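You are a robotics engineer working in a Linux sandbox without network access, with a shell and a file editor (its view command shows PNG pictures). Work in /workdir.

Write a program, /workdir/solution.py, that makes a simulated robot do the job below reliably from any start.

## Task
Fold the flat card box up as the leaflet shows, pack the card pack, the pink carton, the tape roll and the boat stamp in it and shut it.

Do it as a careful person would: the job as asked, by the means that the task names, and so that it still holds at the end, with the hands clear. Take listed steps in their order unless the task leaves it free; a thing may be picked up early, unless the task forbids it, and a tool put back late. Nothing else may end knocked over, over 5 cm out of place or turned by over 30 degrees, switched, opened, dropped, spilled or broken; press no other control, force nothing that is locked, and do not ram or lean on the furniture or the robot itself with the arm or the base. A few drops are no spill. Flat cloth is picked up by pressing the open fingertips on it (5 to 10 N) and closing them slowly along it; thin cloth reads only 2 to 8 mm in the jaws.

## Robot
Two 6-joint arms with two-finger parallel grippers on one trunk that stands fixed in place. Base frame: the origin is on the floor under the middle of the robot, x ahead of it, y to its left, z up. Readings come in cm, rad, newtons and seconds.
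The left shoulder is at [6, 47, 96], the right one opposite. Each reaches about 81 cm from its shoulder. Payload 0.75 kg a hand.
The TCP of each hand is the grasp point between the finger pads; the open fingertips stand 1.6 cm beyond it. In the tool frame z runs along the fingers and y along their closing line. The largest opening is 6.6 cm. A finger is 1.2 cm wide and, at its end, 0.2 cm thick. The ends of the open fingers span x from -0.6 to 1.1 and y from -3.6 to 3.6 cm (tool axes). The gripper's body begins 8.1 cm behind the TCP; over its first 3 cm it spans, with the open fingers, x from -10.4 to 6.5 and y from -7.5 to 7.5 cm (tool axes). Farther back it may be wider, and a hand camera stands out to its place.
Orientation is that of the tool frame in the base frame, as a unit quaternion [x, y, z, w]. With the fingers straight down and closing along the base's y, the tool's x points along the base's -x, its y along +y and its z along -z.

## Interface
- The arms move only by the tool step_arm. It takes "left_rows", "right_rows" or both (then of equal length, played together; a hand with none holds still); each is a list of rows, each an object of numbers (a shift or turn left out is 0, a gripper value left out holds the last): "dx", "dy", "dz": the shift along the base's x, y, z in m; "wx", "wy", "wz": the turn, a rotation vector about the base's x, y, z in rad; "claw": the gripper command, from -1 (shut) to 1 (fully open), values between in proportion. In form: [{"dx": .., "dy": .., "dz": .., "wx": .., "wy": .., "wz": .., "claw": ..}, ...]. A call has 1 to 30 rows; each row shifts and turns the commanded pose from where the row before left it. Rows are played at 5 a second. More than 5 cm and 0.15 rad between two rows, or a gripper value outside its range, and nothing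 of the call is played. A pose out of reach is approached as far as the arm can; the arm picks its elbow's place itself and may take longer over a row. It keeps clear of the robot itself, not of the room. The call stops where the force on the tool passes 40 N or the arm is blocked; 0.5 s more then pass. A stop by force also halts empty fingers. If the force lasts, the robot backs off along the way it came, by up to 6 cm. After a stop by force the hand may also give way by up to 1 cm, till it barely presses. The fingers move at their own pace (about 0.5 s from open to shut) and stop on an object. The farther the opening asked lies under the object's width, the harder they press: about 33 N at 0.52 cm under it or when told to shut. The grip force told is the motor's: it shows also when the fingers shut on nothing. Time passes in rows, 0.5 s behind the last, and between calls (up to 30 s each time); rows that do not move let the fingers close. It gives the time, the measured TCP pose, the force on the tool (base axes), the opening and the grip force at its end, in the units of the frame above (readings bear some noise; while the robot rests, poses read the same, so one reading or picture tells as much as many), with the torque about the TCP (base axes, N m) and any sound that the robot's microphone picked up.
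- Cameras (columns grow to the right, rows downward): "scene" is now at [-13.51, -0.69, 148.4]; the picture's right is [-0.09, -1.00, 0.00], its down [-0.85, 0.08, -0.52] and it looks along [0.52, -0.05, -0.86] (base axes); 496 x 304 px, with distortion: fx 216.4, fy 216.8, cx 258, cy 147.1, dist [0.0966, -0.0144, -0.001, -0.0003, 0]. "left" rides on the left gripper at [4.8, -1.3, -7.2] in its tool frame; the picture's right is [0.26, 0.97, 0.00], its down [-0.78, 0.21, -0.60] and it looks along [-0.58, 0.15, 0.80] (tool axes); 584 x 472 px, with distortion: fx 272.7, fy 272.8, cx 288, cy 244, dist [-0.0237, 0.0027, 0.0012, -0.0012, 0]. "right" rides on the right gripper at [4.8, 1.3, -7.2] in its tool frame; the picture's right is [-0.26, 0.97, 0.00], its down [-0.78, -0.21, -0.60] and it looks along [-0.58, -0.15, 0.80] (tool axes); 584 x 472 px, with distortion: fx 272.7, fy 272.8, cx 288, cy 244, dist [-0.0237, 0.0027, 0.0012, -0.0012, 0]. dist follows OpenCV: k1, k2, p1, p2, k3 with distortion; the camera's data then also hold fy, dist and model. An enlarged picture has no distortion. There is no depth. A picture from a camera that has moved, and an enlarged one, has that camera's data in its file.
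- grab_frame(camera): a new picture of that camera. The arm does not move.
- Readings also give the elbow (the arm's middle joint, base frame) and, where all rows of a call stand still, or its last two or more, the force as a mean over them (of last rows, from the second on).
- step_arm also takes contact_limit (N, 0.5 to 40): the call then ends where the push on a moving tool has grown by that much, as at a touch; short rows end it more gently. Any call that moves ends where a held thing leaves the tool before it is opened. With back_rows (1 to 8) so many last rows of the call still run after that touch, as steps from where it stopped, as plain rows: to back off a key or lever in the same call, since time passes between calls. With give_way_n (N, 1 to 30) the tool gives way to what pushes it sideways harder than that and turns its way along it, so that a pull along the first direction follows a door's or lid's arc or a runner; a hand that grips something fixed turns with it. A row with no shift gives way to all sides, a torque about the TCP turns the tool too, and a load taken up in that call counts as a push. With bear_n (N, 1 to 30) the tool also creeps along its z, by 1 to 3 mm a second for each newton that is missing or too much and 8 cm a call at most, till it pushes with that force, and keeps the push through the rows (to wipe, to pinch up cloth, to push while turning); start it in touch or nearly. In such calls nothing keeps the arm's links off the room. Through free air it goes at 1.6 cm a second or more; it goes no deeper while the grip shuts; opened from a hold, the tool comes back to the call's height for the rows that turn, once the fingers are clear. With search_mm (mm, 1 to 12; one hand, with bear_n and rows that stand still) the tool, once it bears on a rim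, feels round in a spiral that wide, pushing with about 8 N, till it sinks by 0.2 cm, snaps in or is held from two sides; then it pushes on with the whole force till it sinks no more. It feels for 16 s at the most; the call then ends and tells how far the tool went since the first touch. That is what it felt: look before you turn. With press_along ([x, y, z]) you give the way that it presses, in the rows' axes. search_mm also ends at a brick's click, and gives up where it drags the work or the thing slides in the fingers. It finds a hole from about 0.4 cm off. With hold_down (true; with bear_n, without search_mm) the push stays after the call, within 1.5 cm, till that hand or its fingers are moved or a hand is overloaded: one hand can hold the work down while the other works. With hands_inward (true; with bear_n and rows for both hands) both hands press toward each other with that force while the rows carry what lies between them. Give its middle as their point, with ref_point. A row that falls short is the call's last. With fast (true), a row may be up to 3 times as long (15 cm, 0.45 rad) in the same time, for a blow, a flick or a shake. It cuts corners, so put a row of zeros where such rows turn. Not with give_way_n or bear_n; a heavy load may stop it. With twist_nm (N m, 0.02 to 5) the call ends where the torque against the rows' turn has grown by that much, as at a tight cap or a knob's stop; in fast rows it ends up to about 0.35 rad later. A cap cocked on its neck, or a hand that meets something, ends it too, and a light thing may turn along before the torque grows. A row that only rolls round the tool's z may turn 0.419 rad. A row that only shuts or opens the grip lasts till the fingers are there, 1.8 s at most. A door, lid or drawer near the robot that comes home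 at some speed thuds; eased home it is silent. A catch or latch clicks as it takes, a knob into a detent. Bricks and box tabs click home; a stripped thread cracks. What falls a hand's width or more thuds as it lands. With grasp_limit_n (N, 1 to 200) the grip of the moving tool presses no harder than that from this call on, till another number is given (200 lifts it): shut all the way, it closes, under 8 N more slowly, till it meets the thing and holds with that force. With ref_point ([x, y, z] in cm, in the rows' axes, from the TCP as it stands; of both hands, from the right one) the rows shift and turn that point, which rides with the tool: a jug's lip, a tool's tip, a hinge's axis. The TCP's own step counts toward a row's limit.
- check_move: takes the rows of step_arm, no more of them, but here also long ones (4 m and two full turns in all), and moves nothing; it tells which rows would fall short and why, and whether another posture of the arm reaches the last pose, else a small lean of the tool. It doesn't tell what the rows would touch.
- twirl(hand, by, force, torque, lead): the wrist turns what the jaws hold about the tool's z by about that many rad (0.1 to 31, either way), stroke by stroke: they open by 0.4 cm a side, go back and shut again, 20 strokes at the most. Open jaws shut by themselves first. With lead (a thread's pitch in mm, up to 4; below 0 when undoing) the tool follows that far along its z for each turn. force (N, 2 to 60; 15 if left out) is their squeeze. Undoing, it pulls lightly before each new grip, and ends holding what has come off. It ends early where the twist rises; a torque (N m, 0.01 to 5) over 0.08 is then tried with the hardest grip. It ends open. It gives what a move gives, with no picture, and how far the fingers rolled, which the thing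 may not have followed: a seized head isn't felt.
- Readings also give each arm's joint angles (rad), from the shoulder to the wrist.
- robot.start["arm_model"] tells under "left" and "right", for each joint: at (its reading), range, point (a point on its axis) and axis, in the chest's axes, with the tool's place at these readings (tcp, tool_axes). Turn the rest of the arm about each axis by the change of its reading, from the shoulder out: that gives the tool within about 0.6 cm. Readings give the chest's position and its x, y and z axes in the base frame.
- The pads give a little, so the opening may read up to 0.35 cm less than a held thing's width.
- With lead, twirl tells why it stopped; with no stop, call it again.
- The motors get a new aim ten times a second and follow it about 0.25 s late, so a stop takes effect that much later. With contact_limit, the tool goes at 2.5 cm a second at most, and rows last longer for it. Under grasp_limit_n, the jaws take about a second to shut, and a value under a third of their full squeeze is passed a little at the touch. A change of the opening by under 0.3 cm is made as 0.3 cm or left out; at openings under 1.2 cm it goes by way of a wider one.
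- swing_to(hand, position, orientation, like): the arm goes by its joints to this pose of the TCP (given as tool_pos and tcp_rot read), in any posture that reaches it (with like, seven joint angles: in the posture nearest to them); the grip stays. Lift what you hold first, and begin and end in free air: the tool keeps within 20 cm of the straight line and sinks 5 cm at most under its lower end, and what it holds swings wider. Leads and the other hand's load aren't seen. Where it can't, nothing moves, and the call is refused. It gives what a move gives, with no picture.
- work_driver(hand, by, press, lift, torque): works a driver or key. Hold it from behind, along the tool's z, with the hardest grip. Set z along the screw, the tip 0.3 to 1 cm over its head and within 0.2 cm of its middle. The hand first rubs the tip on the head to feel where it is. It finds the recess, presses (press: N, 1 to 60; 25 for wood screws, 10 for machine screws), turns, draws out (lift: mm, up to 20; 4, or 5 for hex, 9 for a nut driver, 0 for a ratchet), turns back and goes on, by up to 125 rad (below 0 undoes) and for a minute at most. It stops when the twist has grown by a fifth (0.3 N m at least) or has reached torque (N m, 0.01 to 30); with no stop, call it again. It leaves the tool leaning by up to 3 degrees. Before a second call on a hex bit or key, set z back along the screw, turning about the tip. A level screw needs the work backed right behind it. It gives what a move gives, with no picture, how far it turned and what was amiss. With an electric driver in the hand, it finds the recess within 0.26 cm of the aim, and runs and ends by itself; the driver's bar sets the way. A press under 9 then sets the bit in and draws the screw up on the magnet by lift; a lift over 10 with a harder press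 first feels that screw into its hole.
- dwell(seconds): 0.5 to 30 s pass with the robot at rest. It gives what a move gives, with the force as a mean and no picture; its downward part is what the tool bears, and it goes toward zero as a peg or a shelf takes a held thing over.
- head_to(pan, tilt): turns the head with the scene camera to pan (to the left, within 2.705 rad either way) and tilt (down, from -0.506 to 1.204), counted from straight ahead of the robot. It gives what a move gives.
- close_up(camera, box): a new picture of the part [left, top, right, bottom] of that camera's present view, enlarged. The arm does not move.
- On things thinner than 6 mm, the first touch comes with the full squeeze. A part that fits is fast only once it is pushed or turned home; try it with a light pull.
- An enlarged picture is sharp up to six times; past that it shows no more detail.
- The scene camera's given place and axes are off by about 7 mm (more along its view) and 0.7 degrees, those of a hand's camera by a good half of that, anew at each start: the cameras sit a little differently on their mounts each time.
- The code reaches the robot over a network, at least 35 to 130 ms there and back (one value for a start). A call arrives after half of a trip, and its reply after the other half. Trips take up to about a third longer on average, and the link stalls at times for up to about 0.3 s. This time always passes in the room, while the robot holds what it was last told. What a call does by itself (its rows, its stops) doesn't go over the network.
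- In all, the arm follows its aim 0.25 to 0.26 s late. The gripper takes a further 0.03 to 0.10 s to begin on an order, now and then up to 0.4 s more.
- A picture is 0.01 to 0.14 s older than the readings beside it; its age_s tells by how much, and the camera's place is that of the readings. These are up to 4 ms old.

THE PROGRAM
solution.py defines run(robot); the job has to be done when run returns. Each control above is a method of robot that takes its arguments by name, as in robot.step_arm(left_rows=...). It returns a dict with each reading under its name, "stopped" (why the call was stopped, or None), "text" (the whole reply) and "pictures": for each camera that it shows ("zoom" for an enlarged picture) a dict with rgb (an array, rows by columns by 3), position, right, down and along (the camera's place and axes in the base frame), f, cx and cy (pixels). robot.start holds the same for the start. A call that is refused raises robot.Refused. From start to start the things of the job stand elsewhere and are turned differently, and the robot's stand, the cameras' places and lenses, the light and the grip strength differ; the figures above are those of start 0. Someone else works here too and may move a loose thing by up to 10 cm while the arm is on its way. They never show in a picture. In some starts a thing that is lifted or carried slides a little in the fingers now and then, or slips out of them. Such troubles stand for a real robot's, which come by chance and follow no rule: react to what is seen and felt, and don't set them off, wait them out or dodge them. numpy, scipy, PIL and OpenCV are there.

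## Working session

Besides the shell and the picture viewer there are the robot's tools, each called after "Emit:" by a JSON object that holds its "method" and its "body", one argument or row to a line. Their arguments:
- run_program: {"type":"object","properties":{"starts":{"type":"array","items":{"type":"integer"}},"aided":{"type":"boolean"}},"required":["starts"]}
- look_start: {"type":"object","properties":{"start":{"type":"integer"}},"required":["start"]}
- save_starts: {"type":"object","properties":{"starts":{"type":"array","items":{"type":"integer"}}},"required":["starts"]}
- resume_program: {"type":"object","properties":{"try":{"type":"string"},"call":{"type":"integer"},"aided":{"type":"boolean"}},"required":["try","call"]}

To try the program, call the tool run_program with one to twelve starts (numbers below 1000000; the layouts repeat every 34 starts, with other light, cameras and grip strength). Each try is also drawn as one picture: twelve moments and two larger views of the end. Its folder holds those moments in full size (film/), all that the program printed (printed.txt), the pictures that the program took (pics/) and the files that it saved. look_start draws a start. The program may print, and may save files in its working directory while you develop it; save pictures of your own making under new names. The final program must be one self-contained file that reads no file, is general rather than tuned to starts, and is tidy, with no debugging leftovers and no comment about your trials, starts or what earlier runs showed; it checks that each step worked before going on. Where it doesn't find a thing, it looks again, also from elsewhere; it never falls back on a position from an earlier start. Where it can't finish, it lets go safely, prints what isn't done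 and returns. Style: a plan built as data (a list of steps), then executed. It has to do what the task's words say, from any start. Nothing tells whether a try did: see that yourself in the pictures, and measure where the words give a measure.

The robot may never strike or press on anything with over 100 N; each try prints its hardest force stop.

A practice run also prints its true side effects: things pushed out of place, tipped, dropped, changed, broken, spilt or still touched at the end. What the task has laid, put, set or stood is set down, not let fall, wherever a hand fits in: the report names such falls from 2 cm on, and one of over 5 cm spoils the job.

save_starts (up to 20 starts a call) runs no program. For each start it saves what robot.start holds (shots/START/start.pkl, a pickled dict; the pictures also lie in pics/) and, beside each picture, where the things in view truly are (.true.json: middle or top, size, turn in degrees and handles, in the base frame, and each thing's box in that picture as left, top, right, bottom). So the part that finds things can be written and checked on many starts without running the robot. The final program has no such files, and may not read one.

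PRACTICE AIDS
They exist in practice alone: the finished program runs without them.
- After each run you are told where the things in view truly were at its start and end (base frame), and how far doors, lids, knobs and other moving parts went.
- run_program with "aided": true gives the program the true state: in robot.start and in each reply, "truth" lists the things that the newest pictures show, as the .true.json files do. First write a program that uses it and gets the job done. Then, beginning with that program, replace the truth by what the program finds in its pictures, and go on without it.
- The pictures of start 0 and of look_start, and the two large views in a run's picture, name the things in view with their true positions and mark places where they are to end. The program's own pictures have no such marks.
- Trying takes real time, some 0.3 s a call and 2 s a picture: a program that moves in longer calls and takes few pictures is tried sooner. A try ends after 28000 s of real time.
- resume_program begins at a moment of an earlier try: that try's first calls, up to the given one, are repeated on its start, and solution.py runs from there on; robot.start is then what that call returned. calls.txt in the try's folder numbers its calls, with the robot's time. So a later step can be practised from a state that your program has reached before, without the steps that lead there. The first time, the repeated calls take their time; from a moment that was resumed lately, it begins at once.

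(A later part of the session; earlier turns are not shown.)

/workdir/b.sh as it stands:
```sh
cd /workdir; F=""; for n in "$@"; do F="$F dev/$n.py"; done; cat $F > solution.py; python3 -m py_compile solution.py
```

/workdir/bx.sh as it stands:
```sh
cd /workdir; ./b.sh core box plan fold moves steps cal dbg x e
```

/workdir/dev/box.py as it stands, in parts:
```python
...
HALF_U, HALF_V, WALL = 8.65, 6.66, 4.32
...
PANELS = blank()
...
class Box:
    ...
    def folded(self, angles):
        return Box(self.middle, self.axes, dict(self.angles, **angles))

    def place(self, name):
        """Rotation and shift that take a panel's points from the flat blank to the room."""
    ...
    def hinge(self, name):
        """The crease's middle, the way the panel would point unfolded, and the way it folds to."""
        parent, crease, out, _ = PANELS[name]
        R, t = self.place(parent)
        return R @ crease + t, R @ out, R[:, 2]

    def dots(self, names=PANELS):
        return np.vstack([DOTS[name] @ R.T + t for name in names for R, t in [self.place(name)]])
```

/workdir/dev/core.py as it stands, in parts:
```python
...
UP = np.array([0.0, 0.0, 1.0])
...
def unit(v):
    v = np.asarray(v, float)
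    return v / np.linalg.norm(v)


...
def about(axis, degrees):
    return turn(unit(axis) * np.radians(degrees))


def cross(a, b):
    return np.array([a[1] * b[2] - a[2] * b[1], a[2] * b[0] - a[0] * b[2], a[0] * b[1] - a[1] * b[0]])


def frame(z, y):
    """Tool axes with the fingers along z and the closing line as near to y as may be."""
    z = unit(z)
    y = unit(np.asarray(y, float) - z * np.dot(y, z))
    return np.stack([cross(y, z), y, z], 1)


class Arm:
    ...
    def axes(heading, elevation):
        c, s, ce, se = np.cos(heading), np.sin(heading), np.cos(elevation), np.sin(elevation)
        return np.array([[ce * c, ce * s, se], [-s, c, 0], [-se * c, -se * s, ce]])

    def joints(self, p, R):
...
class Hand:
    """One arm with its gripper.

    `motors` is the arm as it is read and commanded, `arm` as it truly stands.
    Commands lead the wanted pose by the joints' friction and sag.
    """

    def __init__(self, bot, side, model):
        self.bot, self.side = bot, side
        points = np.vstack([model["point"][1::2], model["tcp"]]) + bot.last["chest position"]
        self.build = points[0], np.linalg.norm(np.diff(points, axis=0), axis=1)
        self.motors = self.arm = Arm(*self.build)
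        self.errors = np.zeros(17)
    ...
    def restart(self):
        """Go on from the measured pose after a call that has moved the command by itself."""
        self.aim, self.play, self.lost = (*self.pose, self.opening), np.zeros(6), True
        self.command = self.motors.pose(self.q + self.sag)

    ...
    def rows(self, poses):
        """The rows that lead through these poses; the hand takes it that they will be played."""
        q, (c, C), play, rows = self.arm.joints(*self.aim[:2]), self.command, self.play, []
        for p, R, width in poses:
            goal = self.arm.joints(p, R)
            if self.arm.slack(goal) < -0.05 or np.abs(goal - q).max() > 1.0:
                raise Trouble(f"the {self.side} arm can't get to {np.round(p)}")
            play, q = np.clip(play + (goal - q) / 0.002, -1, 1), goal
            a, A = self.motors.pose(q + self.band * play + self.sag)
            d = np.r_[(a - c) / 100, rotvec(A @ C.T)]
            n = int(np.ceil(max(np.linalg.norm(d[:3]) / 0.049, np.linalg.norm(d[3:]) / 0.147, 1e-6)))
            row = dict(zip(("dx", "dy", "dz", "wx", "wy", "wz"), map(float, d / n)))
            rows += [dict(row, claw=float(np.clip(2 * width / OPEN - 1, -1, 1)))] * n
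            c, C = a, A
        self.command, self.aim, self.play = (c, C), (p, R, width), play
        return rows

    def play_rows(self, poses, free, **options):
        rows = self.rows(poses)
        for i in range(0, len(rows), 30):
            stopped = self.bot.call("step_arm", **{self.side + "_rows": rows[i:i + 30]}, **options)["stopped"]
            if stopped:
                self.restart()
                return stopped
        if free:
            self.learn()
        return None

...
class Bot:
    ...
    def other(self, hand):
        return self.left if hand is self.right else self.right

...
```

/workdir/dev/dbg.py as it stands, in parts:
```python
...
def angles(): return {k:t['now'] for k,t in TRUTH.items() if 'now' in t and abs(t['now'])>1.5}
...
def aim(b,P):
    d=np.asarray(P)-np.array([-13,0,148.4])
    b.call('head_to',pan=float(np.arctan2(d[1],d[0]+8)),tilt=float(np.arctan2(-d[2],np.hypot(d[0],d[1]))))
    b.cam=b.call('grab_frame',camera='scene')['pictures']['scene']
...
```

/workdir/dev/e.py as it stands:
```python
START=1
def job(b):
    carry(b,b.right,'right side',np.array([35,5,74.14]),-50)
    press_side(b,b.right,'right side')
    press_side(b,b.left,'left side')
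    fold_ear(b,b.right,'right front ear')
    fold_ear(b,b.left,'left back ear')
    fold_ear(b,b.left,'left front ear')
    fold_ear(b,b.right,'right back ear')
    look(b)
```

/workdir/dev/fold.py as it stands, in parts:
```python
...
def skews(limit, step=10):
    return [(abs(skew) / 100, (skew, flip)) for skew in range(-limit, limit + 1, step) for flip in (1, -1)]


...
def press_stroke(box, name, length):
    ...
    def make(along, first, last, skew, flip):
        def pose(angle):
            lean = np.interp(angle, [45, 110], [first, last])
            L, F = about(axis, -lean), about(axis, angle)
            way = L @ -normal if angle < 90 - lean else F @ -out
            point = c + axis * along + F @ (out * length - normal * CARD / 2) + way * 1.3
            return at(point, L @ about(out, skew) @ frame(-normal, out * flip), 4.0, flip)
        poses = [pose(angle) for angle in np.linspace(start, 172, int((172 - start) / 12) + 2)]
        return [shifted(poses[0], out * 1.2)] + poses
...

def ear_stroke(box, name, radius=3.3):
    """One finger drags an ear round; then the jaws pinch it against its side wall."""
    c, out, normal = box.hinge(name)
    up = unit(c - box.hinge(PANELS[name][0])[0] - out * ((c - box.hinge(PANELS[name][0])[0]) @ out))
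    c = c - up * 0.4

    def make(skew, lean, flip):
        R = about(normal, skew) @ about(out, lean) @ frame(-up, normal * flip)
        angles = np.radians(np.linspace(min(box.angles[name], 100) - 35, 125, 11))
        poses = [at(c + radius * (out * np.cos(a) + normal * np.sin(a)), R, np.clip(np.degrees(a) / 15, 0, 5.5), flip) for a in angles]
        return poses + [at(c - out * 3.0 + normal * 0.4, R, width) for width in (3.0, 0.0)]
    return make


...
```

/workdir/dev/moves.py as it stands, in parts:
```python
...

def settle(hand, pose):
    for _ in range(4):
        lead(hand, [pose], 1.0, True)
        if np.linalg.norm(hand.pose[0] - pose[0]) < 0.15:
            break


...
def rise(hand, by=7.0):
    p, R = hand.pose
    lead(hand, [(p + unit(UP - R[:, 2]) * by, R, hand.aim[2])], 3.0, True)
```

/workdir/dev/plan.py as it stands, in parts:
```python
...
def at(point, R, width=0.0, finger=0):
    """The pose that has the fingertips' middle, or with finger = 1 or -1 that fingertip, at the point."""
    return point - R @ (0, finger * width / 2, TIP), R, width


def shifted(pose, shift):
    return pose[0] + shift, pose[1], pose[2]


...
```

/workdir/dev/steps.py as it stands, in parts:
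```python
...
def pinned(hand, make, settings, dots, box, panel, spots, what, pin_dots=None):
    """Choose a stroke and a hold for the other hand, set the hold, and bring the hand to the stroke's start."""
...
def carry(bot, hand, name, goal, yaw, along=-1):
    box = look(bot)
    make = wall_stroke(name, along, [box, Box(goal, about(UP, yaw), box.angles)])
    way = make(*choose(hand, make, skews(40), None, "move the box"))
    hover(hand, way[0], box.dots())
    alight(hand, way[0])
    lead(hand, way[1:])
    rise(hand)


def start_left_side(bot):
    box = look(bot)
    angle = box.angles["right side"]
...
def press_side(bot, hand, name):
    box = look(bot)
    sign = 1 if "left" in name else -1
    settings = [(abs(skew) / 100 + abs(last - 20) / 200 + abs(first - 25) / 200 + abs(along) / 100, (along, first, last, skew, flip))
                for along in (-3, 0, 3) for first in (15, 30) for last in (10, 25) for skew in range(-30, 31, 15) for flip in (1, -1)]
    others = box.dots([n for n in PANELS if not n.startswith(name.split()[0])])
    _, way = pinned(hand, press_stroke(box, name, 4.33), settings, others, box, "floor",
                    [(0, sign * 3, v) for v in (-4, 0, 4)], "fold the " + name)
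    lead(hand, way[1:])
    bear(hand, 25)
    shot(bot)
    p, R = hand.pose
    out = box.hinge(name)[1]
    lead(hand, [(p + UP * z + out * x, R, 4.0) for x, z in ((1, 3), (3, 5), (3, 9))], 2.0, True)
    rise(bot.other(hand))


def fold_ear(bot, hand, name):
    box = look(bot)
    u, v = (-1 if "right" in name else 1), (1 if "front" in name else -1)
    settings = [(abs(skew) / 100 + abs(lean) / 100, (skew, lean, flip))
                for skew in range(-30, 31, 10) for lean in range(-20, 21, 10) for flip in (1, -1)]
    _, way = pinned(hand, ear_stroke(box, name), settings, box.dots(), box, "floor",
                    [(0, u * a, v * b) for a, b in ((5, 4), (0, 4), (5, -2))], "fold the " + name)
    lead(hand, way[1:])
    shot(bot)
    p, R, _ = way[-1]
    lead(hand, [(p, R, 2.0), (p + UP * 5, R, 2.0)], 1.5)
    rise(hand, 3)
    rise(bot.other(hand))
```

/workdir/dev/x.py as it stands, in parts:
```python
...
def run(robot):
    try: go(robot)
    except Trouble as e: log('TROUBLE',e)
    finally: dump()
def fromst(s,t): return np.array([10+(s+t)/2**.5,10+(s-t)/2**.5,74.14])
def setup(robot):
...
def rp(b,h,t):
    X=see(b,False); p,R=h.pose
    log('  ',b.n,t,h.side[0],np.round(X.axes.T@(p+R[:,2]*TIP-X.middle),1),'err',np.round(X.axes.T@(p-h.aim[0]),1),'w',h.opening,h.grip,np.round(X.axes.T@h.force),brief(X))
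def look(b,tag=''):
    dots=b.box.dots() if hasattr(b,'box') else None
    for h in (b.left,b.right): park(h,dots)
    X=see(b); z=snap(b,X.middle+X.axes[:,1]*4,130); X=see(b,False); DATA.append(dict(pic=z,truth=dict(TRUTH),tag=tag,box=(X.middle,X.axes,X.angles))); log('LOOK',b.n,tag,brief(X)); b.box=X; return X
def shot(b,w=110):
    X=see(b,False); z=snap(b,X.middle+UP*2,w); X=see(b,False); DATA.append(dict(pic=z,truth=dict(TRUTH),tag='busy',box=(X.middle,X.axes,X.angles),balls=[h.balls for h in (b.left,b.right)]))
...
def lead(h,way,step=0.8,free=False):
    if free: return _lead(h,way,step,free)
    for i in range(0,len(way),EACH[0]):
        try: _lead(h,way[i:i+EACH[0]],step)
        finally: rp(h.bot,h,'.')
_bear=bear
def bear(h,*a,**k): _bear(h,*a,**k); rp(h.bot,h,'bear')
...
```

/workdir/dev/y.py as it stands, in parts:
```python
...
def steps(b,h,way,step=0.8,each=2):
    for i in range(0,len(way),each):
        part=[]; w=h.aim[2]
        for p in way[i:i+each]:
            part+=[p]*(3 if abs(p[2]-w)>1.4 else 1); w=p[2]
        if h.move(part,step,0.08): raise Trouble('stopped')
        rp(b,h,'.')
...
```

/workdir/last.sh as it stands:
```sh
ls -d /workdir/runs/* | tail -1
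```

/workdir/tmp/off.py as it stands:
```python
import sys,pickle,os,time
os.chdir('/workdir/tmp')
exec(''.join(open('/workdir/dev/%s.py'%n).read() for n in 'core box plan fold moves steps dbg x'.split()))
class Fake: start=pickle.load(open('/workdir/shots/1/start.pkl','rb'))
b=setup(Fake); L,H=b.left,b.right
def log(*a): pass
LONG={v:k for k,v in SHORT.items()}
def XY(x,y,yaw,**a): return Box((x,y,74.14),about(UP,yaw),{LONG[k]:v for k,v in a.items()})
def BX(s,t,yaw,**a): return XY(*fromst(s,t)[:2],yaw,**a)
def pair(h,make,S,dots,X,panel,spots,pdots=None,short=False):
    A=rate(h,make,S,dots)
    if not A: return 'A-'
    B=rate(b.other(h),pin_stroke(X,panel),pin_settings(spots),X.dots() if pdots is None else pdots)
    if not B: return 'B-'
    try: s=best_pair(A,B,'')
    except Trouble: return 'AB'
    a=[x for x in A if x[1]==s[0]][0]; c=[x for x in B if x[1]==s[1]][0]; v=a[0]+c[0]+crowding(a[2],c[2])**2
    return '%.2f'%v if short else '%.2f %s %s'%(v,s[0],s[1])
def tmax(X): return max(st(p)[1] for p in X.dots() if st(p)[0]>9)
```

Emit:
{"method": "resume_program", "body": {
  "try": "034_start1",
  "call": 85,
  "aided": true
}}

```text
start 1: the program ran to its end; ended at 249 s after 49 calls; force stops 1, the hardest at 42 N; side effects: order box is still touched; order box left side is still touched; picture: runs/035_start1/film.png
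truly, at the start (base frame, cm): flat card box middle [37.4, 11.7, 74.1], turned -44.0 degrees; card pack middle [59.2, -4.0, 75.7], turned -43.0 degrees; flat card box inside top [37.5, 11.8, 74.3], turned -44.0 degrees; pink carton middle [65.4, -10.5, 75.7], turned -54.0 degrees; tape roll middle [52.0, -10.2, 75.7], turned 133.0 degrees; boat stamp middle [57.8, -16.4, 75.7], turned -37.0 degrees; flat card box right front ear middle [38.8, -2.3, 74.1], turned to -0.0 degrees (shut 90.0, open 0.0); flat card box left front ear middle [23.4, 12.8, 74.1], turned to -0.0 degrees (shut 90.0, open 0.0); flat card box front wall middle [31.3, 5.4, 74.1], turned to -0.0 degrees (shut 90.0, open 0.0); flat card box wall top middle [29.5, 3.6, 74.1], turned to -0.0 degrees (shut 90.0, open 0.0); flat card box inner wall middle [27.8, 1.9, 74.1], turned to 0.0 degrees (shut 90.0, open 0.0); flat card box left side middle [29.7, 19.3, 74.1], turned to 0.0 degrees (shut 90.0, open 0.0); flat card box left back ear middle [35.8, 25.5, 74.1], turned to 0.0 degrees (shut 90.0, open 0.0); flat card box right side middle [45.2, 4.2, 74.1], turned to 0.0 degrees (shut 90.0, open 0.0); flat card box back wall middle [43.6, 18.0, 74.1], turned to -0.0 degrees (shut 90.0, open 0.0); goods board middle [58.0, -10.0, 74.4], turned -47.0 degrees
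truly, at the end (base frame, cm): flat card box middle [33.6, 6.6, 74.1], turned -51.0 degrees; card pack middle [59.2, -4.0, 75.7], turned -43.0 degrees; flat card box inside top [33.7, 6.7, 74.3], turned -51.0 degrees; pink carton middle [65.4, -10.5, 75.7], turned -54.0 degrees; tape roll middle [52.0, -10.2, 75.7], turned 133.0 degrees; boat stamp middle [57.8, -16.4, 75.7], turned -37.0 degrees; flat card box left side middle [29.3, 11.8, 75.3], turned to 146.7 degrees (shut 90.0, open 0.0); flat card box left back ear middle [35.3, 17.7, 76.4], turned to -31.2 degrees (shut 90.0, open 0.0); flat card box front wall middle [26.8, 0.9, 74.2], turned to 0.5 degrees (shut 90.0, open 0.0); flat card box back wall middle [40.4, 12.2, 74.3], turned to 4.4 degrees (shut 90.0, open 0.0); flat card box wall top middle [24.9, -0.6, 74.2], turned to -0.5 degrees (shut 90.0, open 0.0); flat card box right side middle [39.9, -1.1, 75.9], turned to 53.0 degrees (shut 90.0, open 0.0); flat card box right front ear middle [32.9, -6.8, 75.9], turned to 1.4 degrees (shut 90.0, open 0.0); flat card box inner wall middle [23.0, -2.2, 74.2], turned to -0.7 degrees (shut 90.0, open 0.0); flat card box left front ear middle [22.1, 6.9, 76.5], turned to -31.2 degrees (shut 90.0, open 0.0); flat card box left lid wing middle [40.8, 25.1, 75.2], turned to 12.2 degrees (shut 90.0, open 0.0)
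truly, parts that move: flat card box right front ear turns from 90 (shut) to 0 (open) degrees: -0 at the start, -0.3 to 11.8 on the way, 1.4 at the end; flat card box left front ear turns from 90 (shut) to 0 (open) degrees: -0 at the start, -31.5 to 0.1 on the way, -31.2 at the end; flat card box front wall turns from 90 (shut) to 0 (open) degrees: -0 at the start, -7.1 to 0.6 on the way, 0.5 at the end; flat card box wall top turns from 90 (shut) to 0 (open) degrees: -0 at the start, -1.4 to -0 on the way, -0.5 at the end; flat card box inner wall turns from 90 (shut) to 0 (open) degrees: 0 at the start, -1.5 to 0 on the way, -0.7 at the end; flat card box left side turns from 90 (shut) to 0 (open) degrees: 0 at the start, -0.1 to 146.8 on the way, 146.7 at the end; flat card box left back ear turns from 90 (shut) to 0 (open) degrees: 0 at the start, -31.4 to 2.5 on the way, -31.2 at the end; flat card box right side turns from 90 (shut) to 0 (open) degrees: 0 at the start, 0 to 102.4 on the way, 53 at the end
```

```bash
cd /workdir; cat $(./last.sh)/log.txt | cut -c1-200; tail -5 $(./last.sh)/printed.txt
```

```text
LOOK 5  [11.74 18.38] yaw -49 z 74.2 tilt 0 rs:44 ls:30 llw:12
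   chose move the box [0.5 0.  0. ] ((-30, -1), None)
   9 . r [10.3  0.7  1.6] err [-0.4 -0.1  0.2] w 0.21 24.3 [-2. -9.  5.] [14.25 20.56] yaw -49 z 74.1 tilt 0 bw:6 rs:43 ls:30 llw:12
   10 . r [13.6 -1.8  4.5] err [ 0.  -0.  -0.2] w 1.99 0.0 [ 1.  8. -7.] [14.27 20.58] yaw -49 z 74.1 tilt 0 bw:6 rs:43 ls:30 llw:12
LOOK 14  [14.26 20.58] yaw -49 z 74.2 tilt 0 bw:6 rs:43 ls:29 llw:12
   chose fold the right side [0.09 0.1  0.12] ((3, 30, 25, 0, -1), (-3, 4, 15, 90, 135))
   20 bear l [-3.2  4.1  0.1] err [0. 0. 0.] w 0.0 19.0 [ 0.  1. 26.] [14.21 20.63] yaw -49 z 74.1 tilt 0 bw:6 rs:43 ls:29 llw:12
   24 . r [ 9.1 -3.   2.9] err [ 0.5 -0.  -0.6] w 4.01 0.0 [ 2.  3. -5.] [14.2  20.65] yaw -49 z 74.1 tilt 0 bw:6 rs:48 ls:29 llw:12
   25 . r [ 8.1 -2.9  3.5] err [ 1.3  0.1 -0.5] w 4.05 1.3 [ 3.  2. -5.] [14.2  20.65] yaw -49 z 74.1 tilt 0 bw:6 rs:68 ls:29 llw:12
   26 . r [ 7.1 -2.4  3.5] err [2.  0.5 0. ] w 4.05 1.9 [  6. -13.   5.] [14.2  20.65] yaw -49 z 74.1 tilt 0 bw:6 rs:89 rbe:-3 ls:29 llw:12
   27 . r [ 6.7 -2.   2.5] err [2.8 0.9 0.5] w 4.07 2.3 [ 8. -9.  8.] [14.2  20.65] yaw -49 z 74.1 tilt 0 bw:6 rs:102 rbe:-5 ls:29 llw:12
   28 . r [ 6.8 -1.8  1.9] err [3.  1.1 0.5] w 4.12 2.8 [ 9. -5.  7.] [14.2  20.65] yaw -49 z 74.1 tilt 0 bw:6 rs:102 rbe:-5 ls:29 llw:12
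   29 bear r [ 7.3 -2.   0.9] err [0. 0. 0.] w 3.93 0.0 [10.  2. 30.] [14.18 20.63] yaw -49 z 74.1 tilt 0 bw:6 rs:63 ls:29 llw:12
LOOK 36  [14.21 19.02] yaw -50 z 74.1 tilt 0 bw:5 rs:53 ls:29 llw:12
   chose fold the left side [0.38 0.07 0.  ] ((3, 30, 25, 30, 1), (3, -4, 0, 0, 45))
   42 bear r [ 3.  -4.1  0.3] err [0. 0. 0.] w 0.0 18.8 [-1.  3. 24.] [14.24 18.99] yaw -50 z 74.1 tilt 0 bw:5 rs:53 ls:29 llw:12
   45 . l [-9.6  3.2  2.6] err [-0.1  0.2 -0.2] w 4.03 0.3 [-2.  1. -7.] [14.24 18.99] yaw -50 z 74.1 tilt 0 bw:5 rs:53 ls:39 llw:12
   46 . l [-8.1  3.1  3.6] err [-0.5  0.1 -0.3] w 4.09 2.9 [-11.  -0.   4.] [14.24 18.99] yaw -50 z 74.1 tilt 0 bw:5 rs:53 ls:64 llw:12
   47 . l [-6.   3.1  3.6] err [-0.3  0.1 -0.1] w 4.05 1.7 [-10.  -1.   5.] [14.26 19.01] yaw -50 z 74.1 tilt 0 bw:4 rs:53 ls:107 lbe:-4 llw:12
   48 . l [-4.6  3.1  2.7] err [-0.3  0.1  0.2] w 4.09 2.6 [-17.   1.  17.] [14.27 19.02] yaw -50 z 74.1 tilt 0 bw:4 rs:53 ls:141 lfe:-10 lbe:-10 llw:12
STOP stopped in row 2 (left hand): the force on the tool passed its limit at 42 N (the readings are from after the 
   49 . l [-4.5  3.1  2.5] err [0. 0. 0.] w 4.01 0.0 [-2.  1.  4.] [14.26 19.12] yaw -50 z 74.1 tilt 0 bw:4 rs:53 ls:147 lfe:-32 lbe:-31 llw:12
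end 49
TROUBLE the left hand was stopped
```

```bash
cd /workdir; python3 - <<'EOF'
s=open('/workdir/dev/core.py').read()
s=s.replace("""        self.aim, self.play, self.lost = (*self.pose, self.opening), np.zeros(6), True
""","""        self.aim, self.play, self.push, self.lost = (*self.pose, self.opening), np.zeros(6), np.zeros(6), True
""")
s=s.replace("a, A = self.motors.pose(q + self.band * play + self.sag)","a, A = self.motors.pose(q + self.band * play + self.sag + self.push)")
s=s.replace("""        rows = self.rows(poses)
        for i in""","""        if free:
            self.push = np.zeros(6)
        rows = self.rows(poses)
        for i in""")
s=s.replace("Commands lead the wanted pose by the joints' friction and sag.","Commands lead the wanted pose by the joints' friction and sag, and by `push` against a resistance.")
open('/workdir/dev/core.py','w').write(s)
s=open('/workdir/dev/moves.py').read()
s=s.replace('''def settle(hand''','''def urge(hand, way, most=0.07):
    """Follow the poses against a resistance: the command runs ahead by what the hand falls short."""
    for pose in way:
        for _ in range(3):
            lead(hand, [pose])
            hand.push = np.clip(hand.push + 0.8 * (hand.arm.joints(*pose[:2]) - hand.q), -most, most)
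            if np.linalg.norm(hand.pose[0] - pose[0]) < 0.45:
                break


def ease(hand):
    """Take the push out of the command."""
    hand.push, hand.aim = np.zeros(6), (*hand.pose, hand.aim[2])


def settle(hand''')
open('/workdir/dev/moves.py','w').write(s)
s=open('/workdir/dev/fold.py').read()
s=s.replace("+ way * 1.3\n            return at(point, L","+ way * np.interp(angle, [40, 70], [1.3, 0.9])\n            return at(point, L")
s=s.replace("np.linspace(start, 172, int((172 - start) / 12) + 2)","np.linspace(start, 136, int((136 - start) / 12) + 2)")
open('/workdir/dev/fold.py','w').write(s)
s=open('/workdir/dev/steps.py').read()
s=s.replace("""    lead(hand, way[1:])
    bear(hand, 25)
    shot(bot)
    p, R = hand.pose
    out = box.hinge(name)[1]
""","""    out = box.hinge(name)[1]
    urge(hand, way[1:])
    bear(hand, 22, unit(-UP - 0.4 * out))
    shot(bot)
    p, R = hand.pose
""")
s=s.replace("""    lead(hand, way[1:])
    shot(bot)
    p, R, _ = way[-1]
""","""    urge(hand, way[1:-2])
    ease(hand)
    lead(hand, way[-2:])
    shot(bot)
    p, R, _ = way[-1]
""")
open('/workdir/dev/steps.py','w').write(s)
s=open('/workdir/dev/x.py').read()
s=s.replace("        finally: rp(h.bot,h,'.')","        finally:\n            if not QUIET: rp(h.bot,h,'.')")
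s+='''
QUIET=[]
_urge=urge
def urge(h,way,*a):
    for i,p in enumerate(way):
        QUIET.append(1)
        try: _urge(h,[p],*a)
        finally:
            QUIET.clear()
            if i%2==1 or i==len(way)-1: rp(h.bot,h,'urge')
'''
open('/workdir/dev/x.py','w').write(s)
EOF
sed -i "/carry(b/d" dev/e.py; ./bx.sh; sed -n 95,100p runs/035_start1/calls.txt
```

```text
95 177.7 s step_arm
96 178.9 s step_arm
97 184.8 s step_arm
98 184.9 s grab_frame
99 185.0 s close_up
100 189.2 s step_arm
```

Emit:
{"method": "resume_program", "body": {
  "try": "035_start1",
  "call": 98,
  "aided": true
}}

```text
start 1: the program ran to its end; ended at 302 s after 81 calls; force stops 1, the hardest at 40 N; side effects: order box right front ear is still touched; picture: runs/036_start1/film.png
truly, at the start (base frame, cm): flat card box middle [37.4, 11.7, 74.1], turned -44.0 degrees; card pack middle [59.2, -4.0, 75.7], turned -43.0 degrees; flat card box inside top [37.5, 11.8, 74.3], turned -44.0 degrees; pink carton middle [65.4, -10.5, 75.7], turned -54.0 degrees; tape roll middle [52.0, -10.2, 75.7], turned 133.0 degrees; boat stamp middle [57.8, -16.4, 75.7], turned -37.0 degrees; flat card box right front ear middle [38.8, -2.3, 74.1], turned to -0.0 degrees (shut 90.0, open 0.0); flat card box left front ear middle [23.4, 12.8, 74.1], turned to -0.0 degrees (shut 90.0, open 0.0); flat card box front wall middle [31.3, 5.4, 74.1], turned to -0.0 degrees (shut 90.0, open 0.0); flat card box wall top middle [29.5, 3.6, 74.1], turned to -0.0 degrees (shut 90.0, open 0.0); flat card box inner wall middle [27.8, 1.9, 74.1], turned to 0.0 degrees (shut 90.0, open 0.0); flat card box left side middle [29.7, 19.3, 74.1], turned to 0.0 degrees (shut 90.0, open 0.0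); flat card box left back ear middle [35.8, 25.5, 74.1], turned to 0.0 degrees (shut 90.0, open 0.0); flat card box right side middle [45.2, 4.2, 74.1], turned to 0.0 degrees (shut 90.0, open 0.0); flat card box back wall middle [43.6, 18.0, 74.1], turned to -0.0 degrees (shut 90.0, open 0.0); goods board middle [58.0, -10.0, 74.4], turned -47.0 degrees
truly, at the end (base frame, cm): flat card box middle [34.0, 6.6, 74.4], turned -48.0 degrees; card pack middle [59.2, -4.0, 75.7], turned -43.0 degrees; flat card box inside top [34.1, 6.7, 74.5], turned -48.0 degrees; pink carton middle [65.4, -10.5, 75.7], turned -54.0 degrees; tape roll middle [52.0, -10.2, 75.7], turned 133.0 degrees; boat stamp middle [57.8, -16.4, 75.7], turned -37.0 degrees; flat card box right front ear middle [32.0, -4.4, 76.3], turned to 19.1 degrees (shut 90.0, open 0.0); flat card box left side middle [28.0, 13.3, 76.5], turned to 81.7 degrees (shut 90.0, open 0.0); flat card box left back ear middle [33.8, 19.7, 76.1], turned to -23.4 degrees (shut 90.0, open 0.0); flat card box back wall middle [40.5, 12.5, 74.3], turned to 5.2 degrees (shut 90.0, open 0.0); flat card box right side middle [39.2, 0.9, 76.3], turned to 116.1 degrees (shut 90.0, open 0.0); flat card box front wall middle [27.4, 0.7, 74.4], turned to -8.5 degrees (shut 90.0, open 0.0); flat card box wall top middle [25.6, -0.9, 74.2], turned to 2.8 degrees (shut 90.0, open 0.0); flat card box inner wall middle [23.8, -2.6, 74.1], turned to 3.5 degrees (shut 90.0, open 0.0); flat card box left front ear middle [20.7, 8.5, 76.7], turned to -28.9 degrees (shut 90.0, open 0.0); flat card box left lid wing middle [40.4, 25.5, 74.9], turned to 12.2 degrees (shut 90.0, open 0.0)
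truly, parts that move: flat card box right front ear turns from 90 (shut) to 0 (open) degrees: -0 at the start, -62.8 to 19.4 on the way, 19.1 at the end; flat card box left front ear turns from 90 (shut) to 0 (open) degrees: -0 at the start, -57.3 to 0.1 on the way, -28.9 at the end; flat card box front wall turns from 90 (shut) to 0 (open) degrees: -0 at the start, -9.3 to 0.5 on the way, -8.5 at the end; flat card box wall top turns from 90 (shut) to 0 (open) degrees: -0 at the start, -1.4 to 2.9 on the way, 2.8 at the end; flat card box inner wall turns from 90 (shut) to 0 (open) degrees: 0 at the start, -1.5 to 4.1 on the way, 3.5 at the end; flat card box left side turns from 90 (shut) to 0 (open) degrees: 0 at the start, 0 to 155 on the way, 81.7 at the end; flat card box left back ear turns from 90 (shut) to 0 (open) degrees: 0 at the start, -57.3 to 1.2 on the way, -23.4 at the end; flat card box right side turns from 90 (shut) to 0 (open) degrees: 0 at the start, 0 to 157 on the way, 116.1 at the end
```

```bash
cd /workdir; cat $(./last.sh)/log.txt | cut -c1-200; tail -5 $(./last.sh)/printed.txt
```

```text
LOOK 5  [14.26 20.58] yaw -49 z 74.2 tilt 0 rs:43 ls:29 llw:12
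   chose fold the right side [0.08 0.1  0.  ] ((3, 30, 25, 0, -1), (-3, 4, 15, 90, 135))
   10 bear l [-3.5  4.   0.1] err [0. 0. 0.] w 0.0 18.6 [-1.  0. 27.] [14.21 20.63] yaw -49 z 74.1 tilt 0 bw:6 rs:43 ls:29 llw:12
   16 urge r [ 9.5 -3.1  2.8] err [ 0.2 -0.1 -0.2] w 3.99 0.1 [ 0.  9. -5.] [14.2  20.65] yaw -49 z 74.1 tilt 0 bw:6 rs:43 ls:29 llw:12
   18 urge r [ 8.3 -3.1  4. ] err [ 0.1 -0.1 -0.2] w 4.03 0.8 [ 1.  4. -6.] [14.2  20.65] yaw -49 z 74.1 tilt 0 bw:6 rs:66 ls:29 llw:12
   23 urge r [ 7.  -2.7  4.6] err [0.1 0.1 0.2] w 4.07 1.7 [ 2. -1. -4.] [14.16 20.66] yaw -50 z 74.1 tilt 0 bw:6 rs:90 rbe:-4 ls:29 llw:12
   25 urge r [ 5.1 -2.9  4.1] err [-0.4 -0.1  0. ] w 4.01 0.9 [ 3. -9.  5.] [14.14 20.65] yaw -50 z 74.1 tilt 0 bw:6 rs:121 rbe:-7 ls:29 llw:12
   27 urge r [ 4.4 -2.9  3.5] err [-0.  -0.   0.2] w 4.01 0.1 [ 4. -5.  6.] [14.14 20.65] yaw -50 z 74.1 tilt 0 bw:4 rs:136 rbe:-6 ls:29 llw:12
   28 bear r [ 3.8 -2.9  2.6] err [0. 0. 0.] w 3.91 0.1 [ 2.  9. 17.] [14.14 20.65] yaw -50 z 74.1 tilt 0 bw:5 rs:155 rfe:-57 rbe:-57 ls:29 llw:12
LOOK 35  [14.31 19.16] yaw -50 z 74.1 tilt 0 bw:5 rs:83 rfe:-33 rbe:-33 ls:29 llw:12
   chose fold the left side [0.35 0.1  0.  ] ((0, 30, 25, 30, 1), (3, -4, 15, 225, 45))
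   40 bear r [ 3.1 -4.1  0.3] err [0. 0. 0.] w 0.0 18.8 [ 1.  0. 26.] [14.34 19.15] yaw -50 z 74.1 tilt 0 bw:5 rs:83 rfe:-33 rbe:-33 ls:29 llw:12
   45 urge l [-10.    0.1   2.1] err [-0.   0.1  0. ] w 4.01 0.2 [-2. -1. -7.] [14.35 19.16] yaw -50 z 74.1 tilt 0 bw:5 rs:83 rfe:-33 rbe:-33 ls:31 llw:12
   47 urge l [-9.   0.1  3.3] err [-0.1  0.1 -0.2] w 4.03 1.0 [-1.  1. -8.] [14.35 19.16] yaw -50 z 74.1 tilt 0 bw:5 rs:83 rfe:-33 rbe:-33 ls:51 llw:12
   49 urge l [-7.9  0.   4.2] err [-0.2  0.  -0.1] w 4.09 2.1 [-9. -0.  0.] [14.35 19.16] yaw -50 z 74.1 tilt 0 bw:4 rs:83 rfe:-33 rbe:-33 ls:72 llw:12
   51 urge l [-6.3 -0.   4.4] err [ 0.  -0.   0.1] w 4.07 1.2 [-10.  -1.   3.] [14.35 19.16] yaw -50 z 74.1 tilt 0 bw:4 rs:83 rfe:-33 rbe:-33 ls:100 lbe:-3 llw:12
   53 urge l [-4.9 -0.1  3.9] err [ 0.1 -0.1  0.1] w 4.03 0.5 [-9.  1.  5.] [14.35 19.16] yaw -50 z 74.1 tilt 0 bw:3 rs:83 rfe:-33 rbe:-33 ls:124 lbe:-4 llw:12
   54 urge l [-4.4 -0.2  3.5] err [ 0.1 -0.2  0.1] w 4.01 1.1 [-10.   1.   7.] [14.35 19.16] yaw -50 z 74.1 tilt 0 bw:3 rs:83 rfe:-33 rbe:-33 ls:135 lbe:-5 llw:12
   55 bear l [-3.9 -0.1  2.6] err [0. 0. 0.] w 3.78 0.1 [ 3. -1. 19.] [14.35 19.16] yaw -50 z 74.1 tilt 0 bw:4 rs:83 rfe:-33 rbe:-33 ls:154 lfe:-54 lbe:-54 llw:12
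LOOK 62  [12.92 19.61] yaw -50 z 74.1 tilt 0 bw:5 rs:83 rfe:-33 rbe:-33 ls:82 lfe:-30 lbe:-31 llw:12
   chose fold the right front ear [0. 0. 0.] ((0, 0, 1), (-5, 4, 0, 0, 135))
   68 bear l [-5.2  3.9  0.1] err [0. 0. 0.] w 0.0 18.8 [ 1.  0. 29.] [12.9  19.63] yaw -50 z 74.1 tilt 0 bw:5 rs:83 rfe:-33 rbe:-33 ls:82 lfe:-30 lbe:-31 llw:12
   72 urge r [10.5 -9.   1.6] err [0.  0.1 0.1] w 0.0 18.3 [-1. 10. -5.] [12.87 19.66] yaw -50 z 74.1 tilt 0 bw:5 rs:83 rfe:-5 rbe:-33 ls:82 lfe:-30 lbe:-31 llw:12
   74 urge r [ 8.8 -9.7  1.7] err [ 0.2 -0.1 -0.1] w 0.57 0.0 [ 2. -3. -3.] [12.88 19.67] yaw -50 z 74.1 tilt 0 bw:5 rs:97 rfe:17 rbe:-33 ls:82 lfe:-30 lbe:-31 llw:12
   80 urge r [ 8.8 -9.6  1.2] err [ 0.9  0.  -0.2] w 2.88 0.2 [ 17. -27.   9.] [13.76 19.5 ] yaw -48 z 74.4 tilt 2 fw:-7 iw:4 bw:5 rs:116 rfe:18 rbe:-33 ls:81 lfe:-30 lbe:-24 llw:12
STOP stopped in row 2 (right hand): the force on the tool passed its limit at 40 N (the readings are from after the
end 81
TROUBLE the right hand was stopped
```

```bash
cd /workdir; python3 - <<'EOF'
s=open('/workdir/dev/fold.py').read()
a=s.index("def ear_stroke"); z=s.index("FRONT = ")
s=s[:a]+'''def ear_stroke(box, name):
    """Take an ear from above and turn it round till the finger behind it meets the side wall."""
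    side, crease, out, _ = PANELS[name]
    length = 4.2 if "front" in name else 3.8

    def make(skew, flip):
        def pose(angle, width):
            upright = np.interp(angle, [box.angles[name], 60], [box.angles[side], 86])
            R, t = box.folded({name: angle, side: upright}).place(name)
            across = np.array([np.sign(crease[0]), 0, 0])
            return at(R @ (across * 11.0 + (0, crease[1], 0) + out * length) + t,
                      R @ about(UP, skew) @ frame(-across, UP * flip), width)
        first = box.angles[name]
        turned = [pose(angle, 0) for angle in np.linspace(first, 165, int((165 - first) / 18) + 2)]
        return [shifted(pose(first, 2.5), UP * 3), pose(first, 2.5)] + turned + \\
               [pose(angle, 0) for angle in (140, 115, 92)] + [pose(92, 2), shifted(pose(92, 2), UP * 4)]
    return make


'''+s[z:]
open('/workdir/dev/fold.py','w').write(s)
s=open('/workdir/dev/steps.py').read()
a=s.index("def fold_ear")
s=s[:a]+'''def ear_spots(name):
    u, v = (-1 if "right" in name else 1), (1 if "front" in name else -1)
    return [(0, u * a, v * b) for a, b in ((5, 4), (0, 4), (5, -2))] + [(0.05, u * 5, v * 9), (0.05, 0, v * 9), (0.05, u * 5, v * 14)]


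def fold_ear(bot, hand, name):
    box = look(bot)
    _, way = pinned(hand, ear_stroke(box, name), skews(20), box.dots(), box, "floor", ear_spots(name), "fold the " + name)
    lead(hand, way[1:])
    rise(hand, 3)
    rise(bot.other(hand))
'''
open('/workdir/dev/steps.py','w').write(s)
EOF
cat > tmp/s1.py <<'EOF'
exec(open('/workdir/tmp/off.py').read())
for x,y,yaw in [(35,5,-50),(37,5,-50),(37,9,-50),(35,5,-65),(35,9,-65),(35,3,-35),(37,5,-35),(34,0,-25)]:
    out=[]
    X=XY(x,y,yaw,rs=84,ls=84,rfe=-31,rbe=-31,lfe=-31,lbe=-31)
    for n in ('right front ear','right back ear','left front ear','left back ear'):
        out.append('/'.join(pair(h,ear_stroke(X,n),skews(20),X.dots(),X,'floor',ear_spots(n),short=True) for h in (L,H)))
    print(x,y,yaw,'tmax %.1f'%tmax(X),out,flush=True)
EOF
time python3 tmp/s1.py
```

```text
35 5 -50 tmax 34.7 ['A-/1.18', 'A-/A-', '1.08/0.97', '0.05/A-']
37 5 -50 tmax 36.1 ['A-/0.96', 'A-/A-', '0.52/0.94', '0.05/A-']
37 9 -50 tmax 33.3 ['A-/A-', 'A-/A-', '0.87/A-', '0.05/A-']
35 5 -65 tmax 39.5 ['A-/A-', 'A-/1.31', '0.45/A-', '0.15/A-']
35 9 -65 tmax 36.7 ['AB/A-', 'A-/A-', '0.54/A-', '0.15/A-']
35 3 -35 tmax 32.4 ['A-/0.11', 'A-/A-', 'A-/A-', '0.05/A-']
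37 5 -35 tmax 34.1 ['A-/0.15', 'A-/A-', '0.87/0.65', '0.05/A-']
34 0 -25 tmax 33.9 ['A-/0.05', 'A-/A-', 'A-/A-', '0.10/A-']
real	0m18.015s
user	0m18.033s
sys	0m0.035s
```

```bash
cd /workdir; python3 - <<'EOF'
s=open('/workdir/dev/fold.py').read()
a=s.index("def ear_stroke"); z=s.index("FRONT = ")
open('/workdir/dev/old/ear_roll.py','w').write(s[a:z])
s=s[:a]+'''def ear_stroke(box, name):
    """One fingertip drags an ear round, low down so that the side wall stays up; then the jaws pinch the two together."""
    crease, out = PANELS[name][1:3]
    inward, out, up = box.axes @ (-np.sign(crease[0]), 0, 0), box.axes @ out, box.axes[:, 2]
    foot, radius = box.point("floor", np.sign(crease[0]) * HALF_U, crease[1]), 4.4 if "front" in name else 3.9

    def make(skew, last, flip):
        def pose(angle):
            lean = np.interp(angle, [45, 100], [20, last])
            R = about(cross(inward, up), lean) @ about(inward, skew) @ frame(-up, inward * flip)
            point = foot + radius * about(cross(out, inward), angle) @ out + up * np.interp(angle, [0, 90], [1.1, 1.5])
            return at(point, R, np.interp(angle, [45, 85], [0, 6]), flip)
        first = min(box.angles[name], 100) - 28
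        poses = [pose(angle) for angle in np.linspace(first, 130, int((130 - first) / 15) + 2)]
        return poses + [at(foot - out * 3.0 + inward * 0.3 + up * 1.6, poses[-1][1], width) for width in (3.5, 0.0)]
    return make


'''+s[z:]
open('/workdir/dev/fold.py','w').write(s)
s=open('/workdir/dev/steps.py').read()
a=s.index("def fold_ear")
s=s[:a]+'''EAR_SETTINGS = [(abs(skew) / 100 + abs(last) / 100, (skew, last, flip))
                for skew in range(-30, 31, 10) for last in (-10, 0, 10) for flip in (1, -1)]


def fold_ear(bot, hand, name):
    box = look(bot)
    _, way = pinned(hand, ear_stroke(box, name), EAR_SETTINGS, box.dots(), box, "floor", ear_spots(name), "fold the " + name)
    urge(hand, way[1:-2], 0.03)
    ease(hand)
    lead(hand, way[-2:])
    shot(bot)
    p, R, _ = way[-1]
    lead(hand, [(p, R, 2.0), (p + UP * 5, R, 2.0)], 1.5)
    rise(hand, 3)
    rise(bot.other(hand))
'''
open('/workdir/dev/steps.py','w').write(s)
EOF
sed -i 's/skews(20)/EAR_SETTINGS/' tmp/s1.py; time python3 tmp/s1.py; sed -n 158,162p runs/036_start1/calls.txt
```

```text
35 5 -50 tmax 34.7 ['A-/0.05', 'A-/0.80', 'A-/A-', '0.20/A-']
37 5 -50 tmax 36.1 ['A-/0.05', 'A-/0.86', '1.42/A-', '0.23/A-']
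37 9 -50 tmax 33.3 ['A-/0.15', 'A-/A-', '1.42/A-', '0.25/A-']
35 5 -65 tmax 39.5 ['A-/0.05', 'A-/0.44', '1.15/A-', '0.15/A-']
35 9 -65 tmax 36.7 ['A-/0.06', 'A-/0.78', '1.15/A-', '0.15/A-']
35 3 -35 tmax 32.4 ['A-/0.05', 'A-/1.14', 'A-/A-', '0.30/A-']
37 5 -35 tmax 34.1 ['A-/0.15', 'A-/A-', 'A-/A-', '0.30/A-']
34 0 -25 tmax 33.9 ['A-/0.05', 'A-/1.26', 'A-/A-', '0.87/A-']
158 274.4 s step_arm
159 274.5 s grab_frame
160 274.6 s close_up
161 278.0 s step_arm
162 283.5 s step_arm
real	0m22.311s
user	0m22.374s
sys	0m0.072s
```

```bash
cd /workdir; cat > dev/e.py <<'EOF'
START=1
def job(b):
    fold_ear(b,b.right,'right front ear')
    fold_ear(b,b.left,'left back ear')
    carry(b,b.right,'right side',np.array([37,4,74.14]),-53,0)
    fold_ear(b,b.right,'right back ear')
    fold_ear(b,b.left,'left front ear')
    look(b)
EOF
./bx.sh
```

```text
(no output)
```

Emit:
{"method": "resume_program", "body": {
  "try": "036_start1",
  "call": 159,
  "aided": true
}}

```text
start 1: the program ran to its end; ended at 460 s after 128 calls; force stops 0; side effects: none; picture: runs/037_start1/film.png
truly, at the start (base frame, cm): flat card box middle [37.4, 11.7, 74.1], turned -44.0 degrees; card pack middle [59.2, -4.0, 75.7], turned -43.0 degrees; flat card box inside top [37.5, 11.8, 74.3], turned -44.0 degrees; pink carton middle [65.4, -10.5, 75.7], turned -54.0 degrees; tape roll middle [52.0, -10.2, 75.7], turned 133.0 degrees; boat stamp middle [57.8, -16.4, 75.7], turned -37.0 degrees; flat card box right front ear middle [38.8, -2.3, 74.1], turned to -0.0 degrees (shut 90.0, open 0.0); flat card box left front ear middle [23.4, 12.8, 74.1], turned to -0.0 degrees (shut 90.0, open 0.0); flat card box front wall middle [31.3, 5.4, 74.1], turned to -0.0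 degrees (shut 90.0, open 0.0); flat card box wall top middle [29.5, 3.6, 74.1], turned to -0.0 degrees (shut 90.0, open 0.0); flat card box inner wall middle [27.8, 1.9, 74.1], turned to 0.0 degrees (shut 90.0, open 0.0); flat card box left side middle [29.7, 19.3, 74.1], turned to 0.0 degrees (shut 90.0, open 0.0); flat card box left back ear middle [35.8, 25.5, 74.1], turned to 0.0 degrees (shut 90.0, open 0.0); flat card box right side middle [45.2, 4.2, 74.1], turned to 0.0 degrees (shut 90.0, open 0.0); flat card box back wall middle [43.6, 18.0, 74.1], turned to -0.0 degrees (shut 90.0, open 0.0); goods board middle [58.0, -10.0, 74.4], turned -47.0 degrees
truly, at the end (base frame, cm): flat card box middle [33.9, 5.9, 74.2], turned -64.0 degrees; card pack middle [59.2, -4.0, 75.7], turned -43.0 degrees; flat card box inside top [34.0, 6.0, 74.4], turned -64.0 degrees; pink carton middle [65.4, -10.5, 75.7], turned -54.0 degrees; tape roll middle [52.0, -10.2, 75.7], turned 133.0 degrees; boat stamp middle [57.8, -16.4, 75.7], turned -37.0 degrees; striped hand towel middle [29.0, 66.1, 75.7], its own corners [[32.5, 55.5, 74.3], [21.1, 64.1, 74.1], [29.4, 71.5, 79.1], [36.8, 68.2, 74.1]], 36% lying open; flat card box left lid wing middle [45.1, 22.4, 75.0], turned to 12.0 degrees (shut 90.0, open 0.0); flat card box left back ear middle [36.4, 15.4, 77.1], turned to 87.5 degrees (shut 90.0, open 0.0); flat card box right front ear middle [30.7, -2.5, 76.8], turned to 84.1 degrees (shut 90.0, open 0.0); flat card box left side middle [29.6, 14.6, 76.2], turned to 64.1 degrees (shut 90.0, open 0.0); flat card box right side middle [37.8, -2.0, 76.4], turned to 83.3 degrees (shut 90.0, open 0.0); flat card box left front ear middle [21.3, 11.2, 76.0], turned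 to -15.7 degrees (shut 90.0, open 0.0); goods board middle [58.0, -10.0, 74.4], turned -47.0 degrees; flat card box right back ear middle [45.9, 1.3, 76.2], turned to -14.7 degrees (shut 90.0, open 0.0); flat card box inner wall middle [21.5, -0.2, 74.4], turned to -0.0 degrees (shut 90.0, open 0.0)
truly, parts that move: flat card box right front ear turns from 90 (shut) to 0 (open) degrees: -0 at the start, -62.8 to 172 on the way, 84.1 at the end; flat card box left front ear turns from 90 (shut) to 0 (open) degrees: -0 at the start, -57.3 to 0.1 on the way, -15.7 at the end; flat card box front wall turns from 90 (shut) to 0 (open) degrees: -0 at the start, -0.7 to 0.5 on the way, 0 at the end; flat card box wall top turns from 90 (shut) to 0 (open) degrees: -0 at the start, -0.6 to -0 on the way, 0 at the end; flat card box inner wall turns from 90 (shut) to 0 (open) degrees: 0 at the start, -0.8 to 0 on the way, -0 at the end; flat card box left side turns from 90 (shut) to 0 (open) degrees: 0 at the start, 0 to 155 on the way, 64.1 at the end; flat card box left back ear turns from 90 (shut) to 0 (open) degrees: 0 at the start, -57.3 to 172 on the way, 87.5 at the end; flat card box right side turns from 90 (shut) to 0 (open) degrees: 0 at the start, 0 to 157 on the way, 83.3 at the end
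```

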